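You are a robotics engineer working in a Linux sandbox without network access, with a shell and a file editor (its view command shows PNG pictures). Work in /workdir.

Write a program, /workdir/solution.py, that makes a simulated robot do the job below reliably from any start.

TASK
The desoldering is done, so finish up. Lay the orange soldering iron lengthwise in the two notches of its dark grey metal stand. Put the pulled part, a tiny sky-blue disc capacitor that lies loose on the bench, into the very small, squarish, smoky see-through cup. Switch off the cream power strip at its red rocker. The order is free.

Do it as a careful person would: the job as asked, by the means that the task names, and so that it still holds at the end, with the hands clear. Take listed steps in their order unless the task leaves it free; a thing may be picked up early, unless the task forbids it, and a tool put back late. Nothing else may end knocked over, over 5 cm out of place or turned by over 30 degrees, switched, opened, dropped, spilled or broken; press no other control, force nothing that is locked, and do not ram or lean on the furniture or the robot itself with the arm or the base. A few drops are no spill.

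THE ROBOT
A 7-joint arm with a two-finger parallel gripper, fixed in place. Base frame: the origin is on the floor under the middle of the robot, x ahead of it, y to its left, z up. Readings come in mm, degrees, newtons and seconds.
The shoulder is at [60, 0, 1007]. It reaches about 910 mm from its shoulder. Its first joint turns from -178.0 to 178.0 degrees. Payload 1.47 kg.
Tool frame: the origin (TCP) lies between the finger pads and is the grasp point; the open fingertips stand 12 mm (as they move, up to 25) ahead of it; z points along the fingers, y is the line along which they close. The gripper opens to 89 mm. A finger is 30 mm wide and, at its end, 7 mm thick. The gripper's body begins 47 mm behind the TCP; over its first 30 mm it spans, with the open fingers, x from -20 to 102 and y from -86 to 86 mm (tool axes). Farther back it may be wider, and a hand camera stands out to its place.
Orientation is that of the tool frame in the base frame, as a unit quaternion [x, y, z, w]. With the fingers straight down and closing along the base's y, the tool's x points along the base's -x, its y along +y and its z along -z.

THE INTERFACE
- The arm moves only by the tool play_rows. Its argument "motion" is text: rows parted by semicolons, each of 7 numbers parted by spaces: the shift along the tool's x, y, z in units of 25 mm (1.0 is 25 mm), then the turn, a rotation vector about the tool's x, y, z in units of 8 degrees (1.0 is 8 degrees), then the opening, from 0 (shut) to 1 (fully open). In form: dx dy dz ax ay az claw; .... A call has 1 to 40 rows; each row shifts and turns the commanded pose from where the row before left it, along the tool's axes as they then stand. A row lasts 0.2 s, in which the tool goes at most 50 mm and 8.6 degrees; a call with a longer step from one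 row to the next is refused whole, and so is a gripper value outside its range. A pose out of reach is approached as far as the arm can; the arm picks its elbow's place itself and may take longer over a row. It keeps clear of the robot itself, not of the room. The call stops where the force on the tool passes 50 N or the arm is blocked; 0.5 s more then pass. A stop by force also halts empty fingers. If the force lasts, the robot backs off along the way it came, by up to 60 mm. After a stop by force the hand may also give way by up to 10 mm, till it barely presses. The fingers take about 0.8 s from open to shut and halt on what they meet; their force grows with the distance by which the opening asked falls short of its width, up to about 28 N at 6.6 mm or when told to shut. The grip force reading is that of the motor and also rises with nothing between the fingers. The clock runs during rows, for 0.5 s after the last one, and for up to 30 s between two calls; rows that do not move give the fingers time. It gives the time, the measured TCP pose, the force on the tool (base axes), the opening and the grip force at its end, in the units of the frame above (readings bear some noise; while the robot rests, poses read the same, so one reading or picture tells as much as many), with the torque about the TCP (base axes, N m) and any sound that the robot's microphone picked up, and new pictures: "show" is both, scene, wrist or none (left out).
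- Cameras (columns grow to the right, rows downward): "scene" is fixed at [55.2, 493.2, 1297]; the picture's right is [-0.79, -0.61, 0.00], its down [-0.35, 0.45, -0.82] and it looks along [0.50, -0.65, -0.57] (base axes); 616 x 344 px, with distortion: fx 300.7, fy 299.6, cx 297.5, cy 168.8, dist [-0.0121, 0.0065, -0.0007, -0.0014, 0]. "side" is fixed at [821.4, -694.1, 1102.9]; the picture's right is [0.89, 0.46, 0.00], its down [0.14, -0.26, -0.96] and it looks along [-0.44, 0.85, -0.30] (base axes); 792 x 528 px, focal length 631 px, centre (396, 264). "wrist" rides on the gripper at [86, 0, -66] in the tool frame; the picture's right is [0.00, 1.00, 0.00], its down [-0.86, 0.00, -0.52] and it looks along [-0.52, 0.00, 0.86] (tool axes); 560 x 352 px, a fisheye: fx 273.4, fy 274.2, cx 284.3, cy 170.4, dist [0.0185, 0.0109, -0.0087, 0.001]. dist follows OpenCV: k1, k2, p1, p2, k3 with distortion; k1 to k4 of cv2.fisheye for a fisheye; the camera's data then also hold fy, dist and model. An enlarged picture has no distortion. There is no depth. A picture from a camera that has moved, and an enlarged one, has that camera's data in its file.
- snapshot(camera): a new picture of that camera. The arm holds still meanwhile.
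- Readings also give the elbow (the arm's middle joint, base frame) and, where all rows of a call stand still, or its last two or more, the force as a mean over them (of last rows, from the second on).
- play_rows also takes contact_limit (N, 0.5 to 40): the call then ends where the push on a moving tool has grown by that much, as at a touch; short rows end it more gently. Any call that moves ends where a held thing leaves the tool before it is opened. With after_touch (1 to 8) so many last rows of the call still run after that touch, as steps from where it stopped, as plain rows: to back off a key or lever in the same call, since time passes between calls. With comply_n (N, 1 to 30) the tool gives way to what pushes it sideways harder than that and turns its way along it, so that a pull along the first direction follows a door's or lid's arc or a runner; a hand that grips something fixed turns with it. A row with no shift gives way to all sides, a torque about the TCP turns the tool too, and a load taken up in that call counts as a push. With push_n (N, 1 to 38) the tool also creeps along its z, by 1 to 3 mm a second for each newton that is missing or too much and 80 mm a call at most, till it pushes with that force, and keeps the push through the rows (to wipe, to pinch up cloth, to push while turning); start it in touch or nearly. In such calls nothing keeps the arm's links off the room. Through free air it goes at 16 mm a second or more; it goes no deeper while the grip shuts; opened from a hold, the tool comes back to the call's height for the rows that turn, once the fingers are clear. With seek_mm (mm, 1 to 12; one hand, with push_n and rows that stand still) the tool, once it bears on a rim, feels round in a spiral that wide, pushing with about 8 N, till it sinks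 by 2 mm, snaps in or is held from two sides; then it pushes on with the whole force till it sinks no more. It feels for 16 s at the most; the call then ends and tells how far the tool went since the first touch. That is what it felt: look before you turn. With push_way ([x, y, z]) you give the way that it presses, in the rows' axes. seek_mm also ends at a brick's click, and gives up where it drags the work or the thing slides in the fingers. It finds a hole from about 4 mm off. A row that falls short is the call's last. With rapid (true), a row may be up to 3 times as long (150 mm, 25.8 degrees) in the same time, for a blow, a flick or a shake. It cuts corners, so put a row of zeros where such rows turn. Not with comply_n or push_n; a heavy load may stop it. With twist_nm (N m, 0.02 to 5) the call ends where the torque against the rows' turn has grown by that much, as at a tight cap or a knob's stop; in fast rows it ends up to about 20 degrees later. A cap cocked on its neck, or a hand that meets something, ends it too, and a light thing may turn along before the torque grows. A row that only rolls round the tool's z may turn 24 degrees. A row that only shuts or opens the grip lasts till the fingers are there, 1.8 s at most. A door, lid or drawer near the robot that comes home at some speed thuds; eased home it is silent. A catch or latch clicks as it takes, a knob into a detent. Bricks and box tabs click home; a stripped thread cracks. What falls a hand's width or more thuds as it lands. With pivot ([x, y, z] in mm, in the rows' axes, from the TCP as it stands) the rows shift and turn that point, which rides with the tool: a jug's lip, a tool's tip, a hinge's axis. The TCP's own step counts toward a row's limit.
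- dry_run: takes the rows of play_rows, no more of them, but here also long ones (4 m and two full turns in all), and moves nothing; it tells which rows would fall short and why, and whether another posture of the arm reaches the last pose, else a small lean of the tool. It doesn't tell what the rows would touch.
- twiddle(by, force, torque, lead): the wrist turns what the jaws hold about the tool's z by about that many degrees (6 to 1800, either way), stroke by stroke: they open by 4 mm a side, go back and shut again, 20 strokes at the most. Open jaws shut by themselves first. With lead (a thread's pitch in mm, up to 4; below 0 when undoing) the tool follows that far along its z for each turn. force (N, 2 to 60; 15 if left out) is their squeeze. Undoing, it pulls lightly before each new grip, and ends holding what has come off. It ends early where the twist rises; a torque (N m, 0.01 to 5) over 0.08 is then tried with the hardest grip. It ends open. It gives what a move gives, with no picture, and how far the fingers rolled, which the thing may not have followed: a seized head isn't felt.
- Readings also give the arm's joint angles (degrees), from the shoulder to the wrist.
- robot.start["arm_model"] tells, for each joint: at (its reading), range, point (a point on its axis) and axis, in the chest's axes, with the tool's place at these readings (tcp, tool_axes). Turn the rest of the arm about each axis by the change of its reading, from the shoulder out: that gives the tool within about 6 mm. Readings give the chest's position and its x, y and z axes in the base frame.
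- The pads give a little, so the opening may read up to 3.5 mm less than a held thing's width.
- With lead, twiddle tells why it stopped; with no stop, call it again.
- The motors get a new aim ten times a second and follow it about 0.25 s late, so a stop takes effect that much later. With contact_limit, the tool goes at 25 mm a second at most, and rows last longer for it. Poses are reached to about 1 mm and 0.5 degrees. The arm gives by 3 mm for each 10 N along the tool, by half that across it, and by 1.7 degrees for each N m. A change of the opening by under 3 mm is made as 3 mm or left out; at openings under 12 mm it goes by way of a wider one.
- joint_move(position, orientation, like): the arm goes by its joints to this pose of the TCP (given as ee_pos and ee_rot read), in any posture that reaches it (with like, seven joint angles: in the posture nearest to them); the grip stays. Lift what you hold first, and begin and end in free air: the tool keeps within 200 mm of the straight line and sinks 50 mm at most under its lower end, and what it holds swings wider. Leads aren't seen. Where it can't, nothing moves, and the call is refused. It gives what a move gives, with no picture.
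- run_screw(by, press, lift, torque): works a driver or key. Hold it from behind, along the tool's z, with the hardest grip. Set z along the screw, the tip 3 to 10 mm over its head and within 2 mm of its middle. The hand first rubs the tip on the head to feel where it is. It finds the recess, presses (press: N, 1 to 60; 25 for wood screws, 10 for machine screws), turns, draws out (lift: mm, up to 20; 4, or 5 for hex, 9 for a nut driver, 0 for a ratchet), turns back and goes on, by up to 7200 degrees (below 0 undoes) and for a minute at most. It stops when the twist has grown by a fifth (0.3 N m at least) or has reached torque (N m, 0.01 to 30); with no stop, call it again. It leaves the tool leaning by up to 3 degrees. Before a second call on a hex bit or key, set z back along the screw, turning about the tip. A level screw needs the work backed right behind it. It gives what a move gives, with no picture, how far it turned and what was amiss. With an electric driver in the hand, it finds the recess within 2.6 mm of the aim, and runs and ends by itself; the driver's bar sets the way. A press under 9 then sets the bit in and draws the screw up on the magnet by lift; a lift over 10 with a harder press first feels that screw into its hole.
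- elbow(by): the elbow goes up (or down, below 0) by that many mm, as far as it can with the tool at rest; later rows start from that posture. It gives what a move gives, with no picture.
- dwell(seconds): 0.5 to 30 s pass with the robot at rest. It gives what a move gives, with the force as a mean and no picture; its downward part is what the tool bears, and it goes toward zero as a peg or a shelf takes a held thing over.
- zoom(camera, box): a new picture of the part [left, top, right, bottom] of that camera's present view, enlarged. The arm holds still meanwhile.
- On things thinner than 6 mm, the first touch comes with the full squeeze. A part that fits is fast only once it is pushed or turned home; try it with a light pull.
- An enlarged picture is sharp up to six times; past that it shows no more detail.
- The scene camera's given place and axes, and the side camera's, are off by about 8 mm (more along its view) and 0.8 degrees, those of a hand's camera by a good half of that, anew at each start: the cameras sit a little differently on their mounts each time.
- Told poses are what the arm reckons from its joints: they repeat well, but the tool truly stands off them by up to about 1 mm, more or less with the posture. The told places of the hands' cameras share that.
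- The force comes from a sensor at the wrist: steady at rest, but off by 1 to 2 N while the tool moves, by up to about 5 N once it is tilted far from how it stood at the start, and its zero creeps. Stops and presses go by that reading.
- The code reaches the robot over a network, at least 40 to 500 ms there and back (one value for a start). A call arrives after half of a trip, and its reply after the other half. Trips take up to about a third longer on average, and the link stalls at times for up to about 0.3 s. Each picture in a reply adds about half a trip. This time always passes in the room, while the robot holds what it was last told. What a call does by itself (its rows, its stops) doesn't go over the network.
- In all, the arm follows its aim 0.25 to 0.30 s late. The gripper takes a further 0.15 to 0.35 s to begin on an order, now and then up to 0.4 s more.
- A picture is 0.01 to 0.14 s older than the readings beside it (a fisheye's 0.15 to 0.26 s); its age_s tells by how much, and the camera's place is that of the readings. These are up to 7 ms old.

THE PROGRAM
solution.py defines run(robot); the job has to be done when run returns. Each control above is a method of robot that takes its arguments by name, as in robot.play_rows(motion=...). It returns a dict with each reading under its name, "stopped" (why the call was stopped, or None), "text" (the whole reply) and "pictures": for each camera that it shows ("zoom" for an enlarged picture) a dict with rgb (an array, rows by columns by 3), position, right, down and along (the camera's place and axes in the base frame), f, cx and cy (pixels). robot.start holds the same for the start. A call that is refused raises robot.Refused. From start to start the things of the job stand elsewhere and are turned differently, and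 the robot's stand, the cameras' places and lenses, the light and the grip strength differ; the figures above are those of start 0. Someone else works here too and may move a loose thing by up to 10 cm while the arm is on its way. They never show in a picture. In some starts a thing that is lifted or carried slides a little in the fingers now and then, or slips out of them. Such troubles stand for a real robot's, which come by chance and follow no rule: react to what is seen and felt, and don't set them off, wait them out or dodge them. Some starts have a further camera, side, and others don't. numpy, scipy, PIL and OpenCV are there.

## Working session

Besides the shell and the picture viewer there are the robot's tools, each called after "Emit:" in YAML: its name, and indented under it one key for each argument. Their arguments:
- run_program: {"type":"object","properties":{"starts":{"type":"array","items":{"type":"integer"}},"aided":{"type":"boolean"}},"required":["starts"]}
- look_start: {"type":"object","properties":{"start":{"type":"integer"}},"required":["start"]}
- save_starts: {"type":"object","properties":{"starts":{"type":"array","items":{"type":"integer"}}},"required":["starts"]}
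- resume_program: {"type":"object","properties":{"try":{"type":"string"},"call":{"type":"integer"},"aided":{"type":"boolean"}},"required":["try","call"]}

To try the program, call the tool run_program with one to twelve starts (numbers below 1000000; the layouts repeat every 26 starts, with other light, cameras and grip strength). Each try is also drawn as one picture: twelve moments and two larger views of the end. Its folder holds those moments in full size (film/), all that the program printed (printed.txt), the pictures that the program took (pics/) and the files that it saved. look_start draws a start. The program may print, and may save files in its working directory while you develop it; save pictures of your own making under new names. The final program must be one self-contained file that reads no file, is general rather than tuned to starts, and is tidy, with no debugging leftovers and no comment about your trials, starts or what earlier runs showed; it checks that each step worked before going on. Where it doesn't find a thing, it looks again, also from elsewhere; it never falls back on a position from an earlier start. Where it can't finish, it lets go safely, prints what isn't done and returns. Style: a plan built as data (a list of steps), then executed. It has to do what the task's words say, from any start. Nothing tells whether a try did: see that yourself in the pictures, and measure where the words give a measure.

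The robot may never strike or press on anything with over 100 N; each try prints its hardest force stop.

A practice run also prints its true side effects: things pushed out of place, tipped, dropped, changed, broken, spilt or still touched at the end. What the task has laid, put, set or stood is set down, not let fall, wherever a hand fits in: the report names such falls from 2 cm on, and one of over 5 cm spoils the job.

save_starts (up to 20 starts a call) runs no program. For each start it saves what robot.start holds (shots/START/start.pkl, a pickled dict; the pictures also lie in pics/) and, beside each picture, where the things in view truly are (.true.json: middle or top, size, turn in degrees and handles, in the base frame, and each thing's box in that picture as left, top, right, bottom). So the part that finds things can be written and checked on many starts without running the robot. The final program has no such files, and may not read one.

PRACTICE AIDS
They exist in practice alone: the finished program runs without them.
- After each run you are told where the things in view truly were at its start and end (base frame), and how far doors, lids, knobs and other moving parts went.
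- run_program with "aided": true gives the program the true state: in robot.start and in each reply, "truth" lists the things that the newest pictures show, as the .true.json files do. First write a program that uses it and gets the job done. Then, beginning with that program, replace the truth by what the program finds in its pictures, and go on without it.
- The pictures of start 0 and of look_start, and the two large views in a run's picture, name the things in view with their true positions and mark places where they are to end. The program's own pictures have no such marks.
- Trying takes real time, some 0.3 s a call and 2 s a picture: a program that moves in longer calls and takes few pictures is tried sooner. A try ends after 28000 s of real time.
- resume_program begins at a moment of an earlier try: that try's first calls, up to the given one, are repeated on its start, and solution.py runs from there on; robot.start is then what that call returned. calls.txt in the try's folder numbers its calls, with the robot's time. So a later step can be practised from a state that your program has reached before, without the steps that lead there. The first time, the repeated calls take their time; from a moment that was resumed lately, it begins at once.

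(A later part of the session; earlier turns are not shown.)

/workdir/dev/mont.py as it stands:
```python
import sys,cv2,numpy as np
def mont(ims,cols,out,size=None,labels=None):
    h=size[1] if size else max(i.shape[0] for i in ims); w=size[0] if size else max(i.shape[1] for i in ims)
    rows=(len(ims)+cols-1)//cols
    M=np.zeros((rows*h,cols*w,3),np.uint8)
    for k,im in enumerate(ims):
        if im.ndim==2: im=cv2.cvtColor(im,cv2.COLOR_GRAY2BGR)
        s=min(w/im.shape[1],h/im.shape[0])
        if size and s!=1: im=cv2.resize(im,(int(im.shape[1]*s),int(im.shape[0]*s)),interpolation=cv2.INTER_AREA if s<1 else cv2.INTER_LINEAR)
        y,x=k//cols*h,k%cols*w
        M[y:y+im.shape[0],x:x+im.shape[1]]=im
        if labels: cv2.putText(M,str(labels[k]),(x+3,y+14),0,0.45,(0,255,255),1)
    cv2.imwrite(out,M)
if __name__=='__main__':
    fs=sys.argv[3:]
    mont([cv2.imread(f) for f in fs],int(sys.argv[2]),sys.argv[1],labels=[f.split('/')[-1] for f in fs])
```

```bash
cd /workdir && ls . src dev runs && cat src/00_head.py src/10_motion.py
```

```text
.:
dev
pics
runs
shots
solution.py
src
start0

dev:
aided.py
aided2.py
ba.py
base0.py
cup.png
fingers.png
iron.png
lib.py
m.png
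m2.png
mont.py
scene0.png
scene1.png
scene2.png
stand.png
sum.sh

runs:
003_start0
004_start0
005_start30
006_start0
007_start1
007_start2
007_start3
007_start4
007_start5
007_start6
008_start1
008_start2
009_start10
009_start11
009_start12
009_start13
009_start14
009_start15
009_start16
009_start4
009_start6
009_start7
009_start8
009_start9

src:
00_head.py
10_motion.py
from dataclasses import dataclass, field, replace

import cv2
import numpy as np
from scipy.optimize import least_squares, minimize
from scipy.spatial.transform import Rotation

UP = np.array([0.0, 0.0, 1.0])

# The arm and its hand (mm, degrees).
SHOULDER = np.array([60.0, 0.0, 1007.0])
UPPER_ARM, UPPER_ARM_BEND = 297.7, 10.2
FOREARM, FOREARM_BEND = 351.2, 12.75
WRIST_BACK, WRIST_ASIDE = 247.0, 76.0
FULL_OPENING = 89.0
CAMERA_IN_TOOL = np.array([86.0, 0.0, -65.0])
CAMERA_TILT = 31.2
CAMERA_VIEW = np.array([-np.sin(np.radians(CAMERA_TILT)), 0.0, np.cos(np.radians(CAMERA_TILT))])


# ---------------------------------------------------------------- geometry

def wrap(angle):
    return (angle + 180.0) % 360.0 - 180.0


def unit(angle):
    """The horizontal unit vector at this angle from the base's x."""
    return np.array([np.cos(np.radians(angle)), np.sin(np.radians(angle)), 0.0])


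def bearing(vector):
    return float(np.degrees(np.arctan2(vector[1], vector[0])))


def normed(vector):
    return vector / np.linalg.norm(vector, axis=-1, keepdims=True)


def at_height(point, z):
    return np.array([point[0], point[1], z], float)


def apart(a, b):
    """The horizontal distance between two points."""
    return float(np.hypot(a[0] - b[0], a[1] - b[1]))


def azimuth(point):
    return bearing(point - SHOULDER)


def angle_about(axis, a, b):
    return float(np.degrees(np.arctan2(np.cross(a, b) @ axis, a @ b)))


@dataclass
class Pose:
    """A tool pose: fingers down with the camera looking toward heading, then
    swung by lean (a horizontal vector in degrees, where the fingers point)."""
    pos: np.ndarray
    heading: float
    lean: np.ndarray = field(default_factory=lambda: np.zeros(3))

    @classmethod
    def of(cls, pos, rot):
        z = rot.apply(UP)
        size = np.hypot(z[0], z[1])
        lean = at_height(z, 0) / max(size, 1e-9) * np.degrees(np.arctan2(size, -z[2]))
        upright = Rotation.from_rotvec(np.cross(UP, lean), degrees=True) * rot
        return cls(np.array(pos, float), bearing(upright.apply([-1, 0, 0])), lean)

    @property
    def rot(self):
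        swing = Rotation.from_rotvec(np.cross(self.lean, UP), degrees=True)
        return swing * Rotation.from_euler("yz", [180, self.heading], degrees=True)

    def point(self, in_tool):
        return self.pos + self.rot.apply(in_tool)

    def shifted(self, by):
        return replace(self, pos=self.pos + by)

    def lifted_to(self, z):
        return replace(self, pos=at_height(self.pos, z))


def pose_with(in_tool, target, heading, lean=np.zeros(3)):
    """The pose that brings a point riding with the tool onto a target."""
    pose = Pose(np.zeros(3), heading, lean)
    return pose.shifted(target - pose.point(in_tool))


def posture(pose):
    """Elbow-up joint angles for a pose, and how far the arm is stretched."""
    y, z = pose.rot.apply([[0, 1, 0], [0, 0, 1]])
    forearm = unit(azimuth(pose.pos))
    for _ in range(5):
        wrist = pose.pos - WRIST_BACK * z - WRIST_ASIDE * normed(forearm - (forearm @ z) * z)
        j1, out, rise = azimuth(wrist), apart(wrist, SHOULDER), wrist[2] - SHOULDER[2]
        span = np.hypot(out, rise)
        cosines = [(span ** 2 + a * a - b * b) / (2 * span * a)
                   for a, b in ((UPPER_ARM, FOREARM), (FOREARM, UPPER_ARM))]
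        above, below = np.degrees(np.arccos(np.clip(cosines, -1, 1)))
        slope = np.degrees(np.arctan2(out, rise))
        j2, pitch = slope - above - UPPER_ARM_BEND, slope + below + FOREARM_BEND
        forearm = unit(j1) * np.sin(np.radians(pitch)) + UP * np.cos(np.radians(pitch))
    hinge = normed(np.cross(forearm, z))
    joints = [j1, j2, 0.0, pitch - j2, angle_about(forearm, unit(j1 + 90), hinge),
              angle_about(hinge, forearm, z), angle_about(z, -hinge, y)]
    return [float(j) for j in joints], float(span)


def strain(pose):
    """Zero for a pose that the arm reaches at ease, more the more awkward it is."""
    joints, span = posture(pose)
    excess = [span - (UPPER_ARM + FOREARM - 12), 250 - span, abs(joints[4]) - 75,
              18 - joints[5], abs(joints[6]) - 163]
    return float(np.sum(np.maximum(excess, 0)))


def roll_between(start, goal, joint7):
    """The change of heading that keeps the last joint inside its range."""
    def nominal(pose):
        return wrap(180 + azimuth(pose.pos) - pose.heading)
    first = joint7 + wrap(nominal(start) - joint7)
    last = posture(goal)[0][6]
    last += wrap(nominal(goal) - last)
    return azimuth(goal.pos) - azimuth(start.pos) - (last - first)


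# --------------------------------------------------------------------- arm

class Setback(Exception):
    """A step went wrong in a way that a fresh attempt may mend."""


class Arm:
    """Moves the tool, and keeps track of the pose that was last commanded."""

    def __init__(self, robot):
        self.robot = robot
        self.reply = robot.start
        self.aim = self.pose
        self.claw = 1.0

    @property
    def pose(self):
        return Pose.of(self.reply["ee_pos"], Rotation.from_quat(self.reply["ee_rot"]))

    @property
    def width(self):
        return self.reply["grip_width"]

    @property
    def force(self):
        return np.array(self.reply["force"], float)

    @property
    def stopped(self):
        return self.reply["stopped"]

    def _path(self, goal, step, turn):
        """Poses from the aim to a goal, on an arc round the shoulder."""
        start = self.aim
        roll = roll_between(start, goal, self.reply["joint angles"][6])
        a, b = (np.array([azimuth(p.pos), apart(p.pos, SHOULDER), p.pos[2]]) for p in (start, goal))
        length = np.linalg.norm((b - a) * [np.radians(max(a[1], b[1])), 1, 1])
        swing = abs(roll) + np.linalg.norm(goal.lean - start.lean)
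        rows = int(np.ceil(max(length / step, swing / turn, 1)))
        for share in np.arange(1, rows + 1) / rows:
            angle, radius, z = a + (b - a) * share
            yield Pose(at_height(SHOULDER + radius * unit(angle), z), start.heading + roll * share,
                       start.lean + (goal.lean - start.lean) * share)

    def _row(self, a, b):
        shift = a.rot.inv().apply(b.pos - a.pos) / 25.0
        turn = (a.rot.inv() * b.rot).as_rotvec(degrees=True) / 8.0
        return " ".join("%.5f" % v for v in (*shift, *turn, self.claw))

    def move(self, goal, step=35.0, turn=7.5, **options):
        """Go to a pose by rows of at most step mm; True if nothing stopped the move."""
        path = list(self._path(goal, step, turn))
        for first in range(0, len(path), 40):
            part = [self.aim] + path[first:first + 40]
            motion = ";".join(self._row(a, b) for a, b in zip(part, part[1:]))
            self.reply = self.robot.play_rows(motion=motion, **options)
            self.aim = part[-1]
            off = np.linalg.norm(self.pose.pos - self.aim.pos)
            if self.stopped or off > 4 + np.linalg.norm(self.force):
                self.aim = self.pose
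                return False
        return True

    def glide(self, goal, step=35.0, turn=7.5, **options):
        """A move through free air, which has to arrive."""
        if not self.move(goal, step, turn, **options):
            raise Setback(self.stopped or "the arm fell short of a pose")

    def settle(self, goal):
        """Trim away what the tool stands off a goal."""
        for _ in range(2):
            miss = goal.pos - self.pose.pos
            if np.linalg.norm(miss) > 0.8:
                self.glide(self.aim.shifted(miss))

    def rise(self, z, step=25.0):
        if self.aim.pos[2] < z - 1:
            self.move(self.aim.lifted_to(z), step)

    def travel(self, goal, safe_z):
        """Bring the empty hand to a pose, high up and in an easy posture."""
        self.rise(safe_z)
        above = goal.lifted_to(max(goal.pos[2], safe_z))
        try:
            self.reply = self.robot.joint_move(position=above.pos.tolist(),
                                               orientation=above.rot.as_quat().tolist(),
                                               like=posture(above)[0])
            self.aim = self.pose
        except self.robot.Refused:
            self.glide(above)
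        if np.linalg.norm(self.pose.pos - goal.pos) > 3:
            self.glide(goal)

    def grip(self, width):
        """Open or shut the fingers to this many mm, with the arm at rest."""
        self.claw = float(np.clip(width / FULL_OPENING, 0, 1))
        self.reply = self.robot.play_rows(motion=self._row(self.aim, self.aim))
        if self.stopped:
            self.aim = self.pose
```

```bash
cd /workdir && cat dev/aided2.py dev/lib.py dev/sum.sh
```

```text
import pickle,builtins
OUT=open('log.txt','w')
def print(*a): builtins.print(*a,file=OUT,flush=True)
LOG=[]
def run(robot):
    try: job(robot)
    except Exception as e:
        import traceback; print(traceback.format_exc()); builtins.print('EXC',repr(e))
    for c in LOG: c['png']=cv2.imencode('.jpg' if 0 else '.png',c.pop('rgb'))[1]
    pickle.dump(LOG,open('log.pkl','wb'))
def job(robot):
    a=Arm(robot); T={}; T0={}; Z=720; SAFE=Z+170
    def brief(tag):
        r=a.reply
        extra=[l[:60] for l in r['text'].split('\n') if not l.startswith(('time_s','ee_','force:','torque','grip_w','grasp_f','joint','elbow','chest'))]
        print(tag,r['time_s'],r['ee_pos'],'F',r['force'],'T',r['torque'],'w',r['grip_width'],'J',np.round(r['joint angles']).astype(int).tolist(),np.round(posture(a.pose)[0]).astype(int).tolist(),extra)
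    def upd(r):
        for t in r.get('truth') or []:
            o=T.get(t['name']); k='centre' if 'centre' in t else 'top'
            if o and k in o and np.linalg.norm(np.array(o[k])-t[k])>6 and 'cord' not in t['name']: print('   MOVED',t['name'],o[k],t[k],o.get('yaw'),t.get('yaw'),'at',r.get('tag'),a.pose.pos)
            T[t['name']]=t; T0.setdefault(t['name'],t)
    upd(robot.start)
    def zoom(tag,u,v,half):
        u=np.clip(u,half,560-half); v=np.clip(v,half,352-half)
        r=robot.zoom(camera='wrist',box=[int(u-half),int(v-half),int(u+half),int(v+half)])
        c=dict(r['pictures']['zoom']); c.update(tag=tag,tcp=a.pose.pos,quat=a.pose.rot.as_quat(),truth=r.get('truth'),joints=a.reply['joint angles'],width=a.width)
        LOG.append(c); upd(c)
    def view(P,dist,prefer=0,tilts=(CAMERA_TILT,15,0)):
        c=[]
        for t in tilts:
            for o in range(-150,151,15):
                h=azimuth(P)+180+o
                p=pose_with(CAMERA_IN_TOOL+dist*CAMERA_VIEW,P,h,-t*unit(h))
                c.append((10*strain(p)+abs(o-prefer)+6*(tilts[0]-t),p))
        return min(c,key=lambda x:x[0])[1]
    def look(tag,P,dist,half,prefer=0,tilts=(CAMERA_TILT,15,0),near=False):
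        p=view(P,dist,prefer,tilts)
        a.glide(p) if near else a.travel(p,SAFE)
        brief('look '+tag); zoom(tag,284,170,half)
    def pos(n): t=T[n]; return np.array(t.get('centre') or t['top'])
    CAP,CUP,IRON,REST='sky blue disc capacitor','small clear cup','orange soldering iron','iron rest'
    for az in [85,55,20,-15]:
        look('survey',at_height(SHOULDER+470*unit(az),Z),490,176)
    sw=T['red strip switch']; P=np.array(sw['handles'][0]); on=normed(np.cross(sw['axis'],UP)); h=bearing(on)+180
    look('switch_far',P,330,176)
    look('switch',P,200,60,60,(15,25),1); look('switch',P,200,60,-60,(15,25),1); look('switch',P,200,60,0,near=1)
    p=pose_with([-15,0,24.3],P-on*10+2*UP,h,20*on)
    a.claw=0; a.glide(p.shifted(45*UP)); zoom('switch_hover',284,200,60)
    a.glide(p.shifted(8*UP),20); a.move(p.shifted(-8*UP),1,contact_limit=3); brief('touch')
    for k in range(8):
        if 'click' in a.reply['text'] or np.linalg.norm(a.force)>42: break
        a.move(a.aim.shifted(-4*UP),2); brief('press')
    a.glide(p.shifted(60*UP),20); a.claw=1
    look('switch_off',P,200,60,0,near=1); look('switch_off',P,200,60,60,(15,25),1)
    for attempt in range(4):
      try:
        a.claw=1
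        look('cup',pos(CUP),300,110); look('cap_far',pos(CAP),300,110)
        for _ in range(3):
            C=pos(CAP); y=T[CAP]['yaw']
            p=min((Pose(at_height(C,Z+25),h) for h in (y,y+180)),key=lambda p:abs(posture(p)[0][6]))
            a.claw=.33; a.glide(p.shifted(55*UP)); brief('cap hover'); zoom('cap',284,180,60)
            if apart(C,pos(CAP))<2: break
        a.glide(p.shifted(6*UP),15); zoom('cap_near',284,220,50)
        a.move(p.shifted(-6*UP),.8,contact_limit=2.5); brief('touch')
        a.glide(a.aim.shifted(.6*UP)); a.grip(0); brief('shut')
        a.glide(a.aim.shifted(60*UP),15); brief('lift'); zoom('cap_held',284,220,40); print(T[CAP],a.pose.rot.inv().apply(pos(CAP)-a.pose.pos))
        for _ in range(3):
            U=pos(CUP)
            q=min((Pose(at_height(U,Z+25+75),p.heading+o) for o in range(-90,91,10)),key=lambda q:10*strain(q)+abs(q.heading-p.heading))
            a.glide(q,25); brief('carry'); zoom('cup_hover',284,190,70)
            if apart(U,pos(CUP))<2: break
        a.glide(q.lifted_to(Z+25+22),10); zoom('cup_low',284,220,60); print(T[CAP],a.pose.rot.inv().apply(pos(CAP)-a.pose.pos))
        a.grip(22); a.glide(a.aim.shifted(60*UP)); a.claw=1
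        look('cup_full',U,220,60,near=1); print(T[CAP]); break
      except Setback as e: print('SETBACK',e); brief('')
    for attempt in range(4):
      try:
        a.claw=1
        look('stand',pos(REST),320,130); look('stand',pos(REST),290,130,-60,(10,0),1)
        look('iron',pos(IRON),340,150)
        for _ in range(3):
            I=pos(IRON); y=T[IRON]['yaw']+180; S=pos(REST); ys=T[REST]['yaw']+90
            G=at_height(I-20*unit(y),Z+33); D=at_height(S-20*unit(ys),Z+64); c=[]
            for o in (0,180):
              for l in (0,8,16):
                g=Pose(G,y+o,l*unit(azimuth(G))); d=Pose(D,ys+o,(g.lean@unit(y))*unit(ys))
                c.append((abs(roll_between(g,d,posture(g)[0][6]))+3*l+10*(strain(g)+strain(d)+strain(g.lifted_to(Z+140))),g,d))
            cst,g,d=min(c,key=lambda x:x[0]); print('grip',cst,g,d,roll_between(g,d,posture(g)[0][6]))
            a.claw=.62; a.glide(g.lifted_to(Z+140)); brief('hover'); zoom('iron_hover',284,176,176)
            if apart(I,pos(IRON))<2: break
        a.glide(g.lifted_to(Z+75)); a.move(g,5,contact_limit=8); brief('down'); a.grip(0); brief('shut'); zoom('iron_shut',284,176,176)
        a.glide(g.lifted_to(Z+140),15); brief('lift'); zoom('iron_held',284,176,176); print(T[IRON],a.pose.rot.inv().apply(pos(IRON)-a.pose.pos))
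        for _ in range(3):
            side=unit(ys+90); side=side*np.sign(side@(a.pose.pos-D))
            a.glide(d.lifted_to(Z+170).shifted(100*side),20,5); brief('beside')
            zoom('stand_beside',284+(70 if side@a.pose.rot.apply([0,1,0])<0 else -70),176,176)
            if apart(S,pos(REST))<3:
                a.glide(d.lifted_to(Z+140),20,5); brief('over'); zoom('stand_hover',284,176,176); print(T[IRON],a.pose.rot.inv().apply(pos(IRON)-a.pose.pos))
            if apart(S,pos(REST))<3: break
            S=pos(REST); ys=T[REST]['yaw']+90; D=at_height(S-20*unit(ys),Z+64); d=replace(d,pos=D,heading=d.heading+wrap(2*(ys-d.heading))/2)
        a.glide(d.lifted_to(Z+82),10); a.move(d.lifted_to(Z+50),1.5,contact_limit=3); brief('seat')
        zoom('seated',284,176,176); print(T[IRON],a.pose.rot.inv().apply(pos(IRON)-a.pose.pos))
        a.grip(49); a.glide(a.aim.shifted(90*UP),15); a.claw=1
        look('done',S,320,140); print(T[IRON]); break
      except Setback as e: print('SETBACK',e); brief('')
    look('overview',at_height((S+P)/2,Z),490,176)
    look('overview',P+60*on+80*np.array(sw['axis']),330,176)
    out=[]
    for n,t in T.items():
        if n in (CAP,IRON) or 'cord' in n or 'centre' not in t: continue
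        d=np.linalg.norm(np.array(t['centre'])-T0[n]['centre']); r=abs(wrap(t.get('yaw',0)-T0[n].get('yaw',0)))
        if d>5 or r>5: out.append((n,round(d),round(r)))
    print('SHIFTS',out,'cap',(pos(CAP)-pos(CUP)).tolist(),'iron',(pos(IRON)-pos(REST)).tolist(),wrap(T[IRON]['yaw']+90-T[REST]['yaw']),T[IRON]['tilt'],'sw',T['red strip switch']['now'])
import sys,pickle,cv2,numpy as np,glob,os
sys.path.insert(0,'/workdir/dev')
from mont import mont
def load(run):
    L=pickle.load(open(f'{run}/log.pkl','rb'))
    for c in L:
        if 'png' in c: c['rgb']=cv2.imdecode(c.pop('png'),1)
    return L
def bgr(c): return np.ascontiguousarray(c['rgb'][...,::-1])
for d in "$@"; do echo "== $d"; grep -E "SETBACK|SHIFTS|Error" $d/log.txt | cut -c1-250; grep MOVED $d/log.txt | grep -v -E "(disc capacitor.* at (cap_held|cup_hover|cup_low|cup_full))|(soldering iron \[.* at (iron_held|stand_beside|stand_hover|seated))" | cut -c1-170; done
```

```bash
cd /workdir && sh dev/sum.sh runs/009* ; cat dev/ba.py dev/mont.py
```

```text
== runs/009_start10
SHIFTS [] cap [0.0, 3.0, -4.0] iron [-1.0, -1.0, 16.0] 0.0 1 sw -12.0
== runs/009_start11
SHIFTS [] cap [-3.0, 2.0, -4.0] iron [0.0, 1.0, 16.0] 0.0 3 sw -12.0
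== runs/009_start12
SHIFTS [] cap [4.0, 0.0, 2.0] iron [-1.0, 0.0, 16.0] 1.0 1 sw -12.0
== runs/009_start13
SHIFTS [] cap [-3.0, -3.0, 2.0] iron [-1.0, 1.0, 16.0] 0.0 5 sw -12.0
== runs/009_start14
SHIFTS [] cap [1.0, 2.0, -4.0] iron [-1.0, 0.0, 16.0] 0.0 4 sw -12.0
== runs/009_start15
SHIFTS [] cap [-1.0, 2.0, -2.0] iron [-1.0, 0.0, 16.0] 0.0 1 sw -12.0
== runs/009_start16
SHIFTS [('long brown button board', 20, 10), ('red speaker wire', 18, 0)] cap [-4.0, -1.0, 0.0] iron [0.0, 1.0, 16.0] 0.0 1 sw -12.0
   MOVED red speaker wire [722.0, 388.0, 723.0] [719.0, 403.0, 723.0] None None at stand_beside [358.3 545.3 889.5]
   MOVED long brown button board [722.0, 380.0, 726.0] [724.0, 397.0, 726.0] -86.0 -94.0 at stand_beside [358.3 545.3 889.5]
== runs/009_start4
SHIFTS [] cap [1.0, 1.0, -4.0] iron [0.0, 1.0, 16.0] 0.0 1 sw -12.0
== runs/009_start6
SHIFTS [] cap [-2.0, -1.0, -4.0] iron [1.0, 1.0, 16.0] 0.0 12 sw -12.0
== runs/009_start7
SHIFTS [] cap [0.0, 1.0, -4.0] iron [1.0, 3.0, 16.0] 0.0 2 sw -11.8
== runs/009_start8
SHIFTS [('long brown button board', 13, 13), ('red speaker wire', 12, 0), ('smoked display window', 8, 6), ('purple wire offcut', 8, 0), ('red wire offcut', 6, 0)] cap [-1.0, 0.0, -4.0] iron [-1.0, 2.0, 17.0] 1.0 8 sw -12.0
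   MOVED long brown button board [860.0, 287.0, 726.0] [862.0, 299.0, 726.0] -90.0 -104.0 at stand_beside [558.5 257.7 890.9]
   MOVED red speaker wire [861.0, 296.0, 723.0] [864.0, 306.0, 723.0] None None at stand_beside [558.5 257.7 890.9]
   MOVED purple wire offcut [959.0, 298.0, 723.0] [963.0, 305.0, 723.0] None None at overview [786.  240.8 984.4]
   MOVED smoked display window [964.0, 282.0, 724.0] [967.0, 289.0, 724.0] -89.0 -95.0 at overview [786.  240.8 984.4]
   MOVED red wire offcut [980.0, 281.0, 723.0] [982.0, 287.0, 723.0] None None at overview [786.  240.8 984.4]
== runs/009_start9
SHIFTS [] cap [-2.0, 1.0, -4.0] iron [-1.0, -1.0, 16.0] 0.0 4 sw -12.0
from lib import *
from base0 import *
from scipy.optimize import least_squares
def axes(c): return np.array([c['right'],c['down'],c['along']]).T
def corrected(c,x):
    A=axes(c); B=A@Rot.from_rotvec(np.radians(x[3:6])).as_matrix()
    d=dict(c); d['position']=c['position']+A@x[:3]; d['right'],d['down'],d['along']=B.T; return d
def rays(c,uv):
    uv=np.atleast_2d(uv)
    d=np.c_[(uv[:,0]-c['cx'])/c['f'],(uv[:,1]-c['cy'])/c['f'],np.ones(len(uv))]@axes(c).T
    return d/np.linalg.norm(d,axis=1)[:,None]
def gap(a,b,ua,ub):
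    da,db=rays(a,ua),rays(b,ub); n=np.cross(da,db); n/=np.linalg.norm(n,axis=1)[:,None]
    return n@(b['position']-a['position'])
def skew(a,b,ua,ub):
    da,db=rays(a,ua),rays(b,ub); t=b['position']-a['position']; t=t/np.linalg.norm(t)
    na,nb=np.cross(t,da),np.cross(t,db)
    return 500*np.sum(na*db,1)/np.sqrt(np.sum(na**2,1)+np.sum(nb**2,1))
def tri(cs,uvs):
    A=np.zeros((3,3));b=np.zeros(3)
    for c,uv in zip(cs,uvs):
        d=rays(c,uv)[0]; M=np.eye(3)-np.outer(d,d); A+=M;b+=M@c['position']
    P=np.linalg.solve(A,b)
    return P,[round(float(np.linalg.norm(np.cross(P-c['position'],rays(c,uv)[0]))),1) for c,uv in zip(cs,uvs)]
def calib(L):
    s=cv2.SIFT_create(contrastThreshold=0.02)
    F=[s.detectAndCompute(cv2.cvtColor(c['rgb'],cv2.COLOR_RGB2GRAY),None) for c in L]
    prs=[]
    for i in range(len(L)):
        for j in range(i):
            if np.linalg.norm(L[i]['position']-L[j]['position'])<30: continue
            m=[a for a,b in cv2.BFMatcher().knnMatch(F[i][1],F[j][1],k=2) if a.distance<.7*b.distance]
            if len(m)<8: continue
            ua=np.array([F[i][0][k.queryIdx].pt for k in m])+.25;ub=np.array([F[j][0][k.trainIdx].pt for k in m])+.25
            ok=(abs(gap(L[i],L[j],ua,ub))<12)&(np.linalg.norm(ua-ub,axis=1)>3)
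            if ok.sum()>=8: prs.append((i,j,ua[ok],ub[ok]))
    soft=lambda r: np.sign(r)*fs*np.sqrt(np.log1p((r/fs)**2))
    def res(x):
        C=[corrected(c,x) for c in L]
        return np.r_[np.concatenate([soft(skew(C[i],C[j],a,b))/np.sqrt(1+len(a)/5) for i,j,a,b in prs]),x[:3]/3,x[3:]/.3]
    x=np.zeros(6)
    for fs in (5,2): x=least_squares(res,x).x
    print('pairs',len(prs),'n',len(res(x)),'med',np.median(abs(res(np.zeros(6)))),np.median(abs(res(x))),x.round(2))
    return x
if __name__=='__main__':
    L=load('../runs/004_start0')
    x=calib(L[:19]); calib(L[:9]); calib(L[9:14])
    C=[corrected(c,x) for c in L]
    for c in L[:2]+L[20:21]:
        R=Rot.from_quat(c['quat']); print(R.inv().apply(c['position']-c['tcp']),R.inv().apply(c['along']),c['f'],c['cx'],c['cy'])
    S=np.array([398,84,720.]);Rs=Rot.from_euler('z',96,degrees=True)
    def loc(P): return Rs.inv().apply(P-S).round(1)
    def off(k,u,v): return (u-560*(k%3)+.5,v-560*(k//3)+.5)
    pts={'wide horn A':{0:(216,103),1:(769,148),2:(1332,236),3:(372,717),4:(1019,818),6:(437,1491),7:(895,1554)},
     'wide horn B':{0:(351,105),1:(923,148),2:(1482,236),3:(462,813),4:(999,926),6:(346,1554),7:(781,1554)},
     'narrow horn A':{0:(210,495),1:(786,472),3:(100,965),4:(610,830),6:(158,1252),7:(924,1231),8:(1486,1349)},
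     'narrow horn B':{0:(347,497),1:(901,472),3:(194,1025),4:(637,940),6:(63,1356),7:(756,1231),8:(1322,1349)},
     'narrow floor':{0:(278,473),1:(843,433),3:(159,959),4:(642,854),6:(124,1282),7:(840,1212),8:(1404,1294)},
     'wide floor':{0:(283,118),1:(845,127),2:(1407,185),3:(406,741),4:(996,843),6:(381,1489),7:(838,1518)},
     'corner wA':{0:(211,90),1:(758,56),2:(1314,93),3:(378,627),4:(1036,745),6:(450,1438)},
     'corner wB':{0:(356,92),1:(932,57),2:(1500,94),3:(479,741),4:(1013,873)},
     'corner nA':{0:(206,501),3:(87,904),4:(589,744),6:(143,1142),8:(1507,1159)},
     'corner nB':{6:(43,1264),8:(1301,1158),4:(618,873)},
     }
    for n,d in pts.items():
        P,e=tri([C[k] for k in d],[off(k,*v) for k,v in d.items()]); print(n,loc(P),e)
    S=np.array([625,304,720.]);Rs=Rot.from_euler('z',84,degrees=True)
    def off(k,u,v): k-=9; return (u-560*(k%3)+.5,v-560*(k//3)+.5)
    pts={'tip':{9:(281,40),10:(604,282),11:(1165,288),13:(841,1002)},'dot':{9:(283,374),10:(935,280),11:(1494,288),13:(841,761)},
      'relief':{9:(284,497),10:(1061,278),11:(1621,274),13:(841,584)},'rear':{9:(283,446),10:(1009,278),11:(1567,283),13:(841,668)}}
    for n,d in pts.items():
        P,e=tri([C[k] for k in d],[off(k,*v) for k,v in d.items()]); print(n,loc(P),e)
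    c=C[10]; im=c['rgb'].astype(int); m=(im[...,0]-im[...,1]>80)
    n,lab,st,_=cv2.connectedComponentsWithStats(m.astype(np.uint8)); k=1+np.argmax(st[1:,4])
    v,u=np.nonzero(lab==k); d=rays(c,np.c_[u+.5,v+.5]); P=c['position']+d*((737-c['position'][2])/d[:,2])[:,None]; Q=Rs.inv().apply(P-S)
    for s in np.arange(-115,60,5):
        q=Q[(Q[:,0]>=s)&(Q[:,0]<s+5)]
        if len(q): print(s,q[:,1].min().round(1),q[:,1].max().round(1),np.ptp(q[:,1]).round(1),end=' | ')
    print(Q[:,0].min(),Q[:,0].max(),Q.mean(0))
import sys,cv2,numpy as np
def mont(ims,cols,out,size=None,labels=None):
    h=size[1] if size else max(i.shape[0] for i in ims); w=size[0] if size else max(i.shape[1] for i in ims)
    rows=(len(ims)+cols-1)//cols
    M=np.zeros((rows*h,cols*w,3),np.uint8)
    for k,im in enumerate(ims):
        if im.ndim==2: im=cv2.cvtColor(im,cv2.COLOR_GRAY2BGR)
        s=min(w/im.shape[1],h/im.shape[0])
        if size and s!=1: im=cv2.resize(im,(int(im.shape[1]*s),int(im.shape[0]*s)),interpolation=cv2.INTER_AREA if s<1 else cv2.INTER_LINEAR)
        y,x=k//cols*h,k%cols*w
        M[y:y+im.shape[0],x:x+im.shape[1]]=im
        if labels: cv2.putText(M,str(labels[k]),(x+3,y+14),0,0.45,(0,255,255),1)
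    cv2.imwrite(out,M)
if __name__=='__main__':
    fs=sys.argv[3:]
    mont([cv2.imread(f) for f in fs],int(sys.argv[2]),sys.argv[1],labels=[f.split('/')[-1] for f in fs])
```

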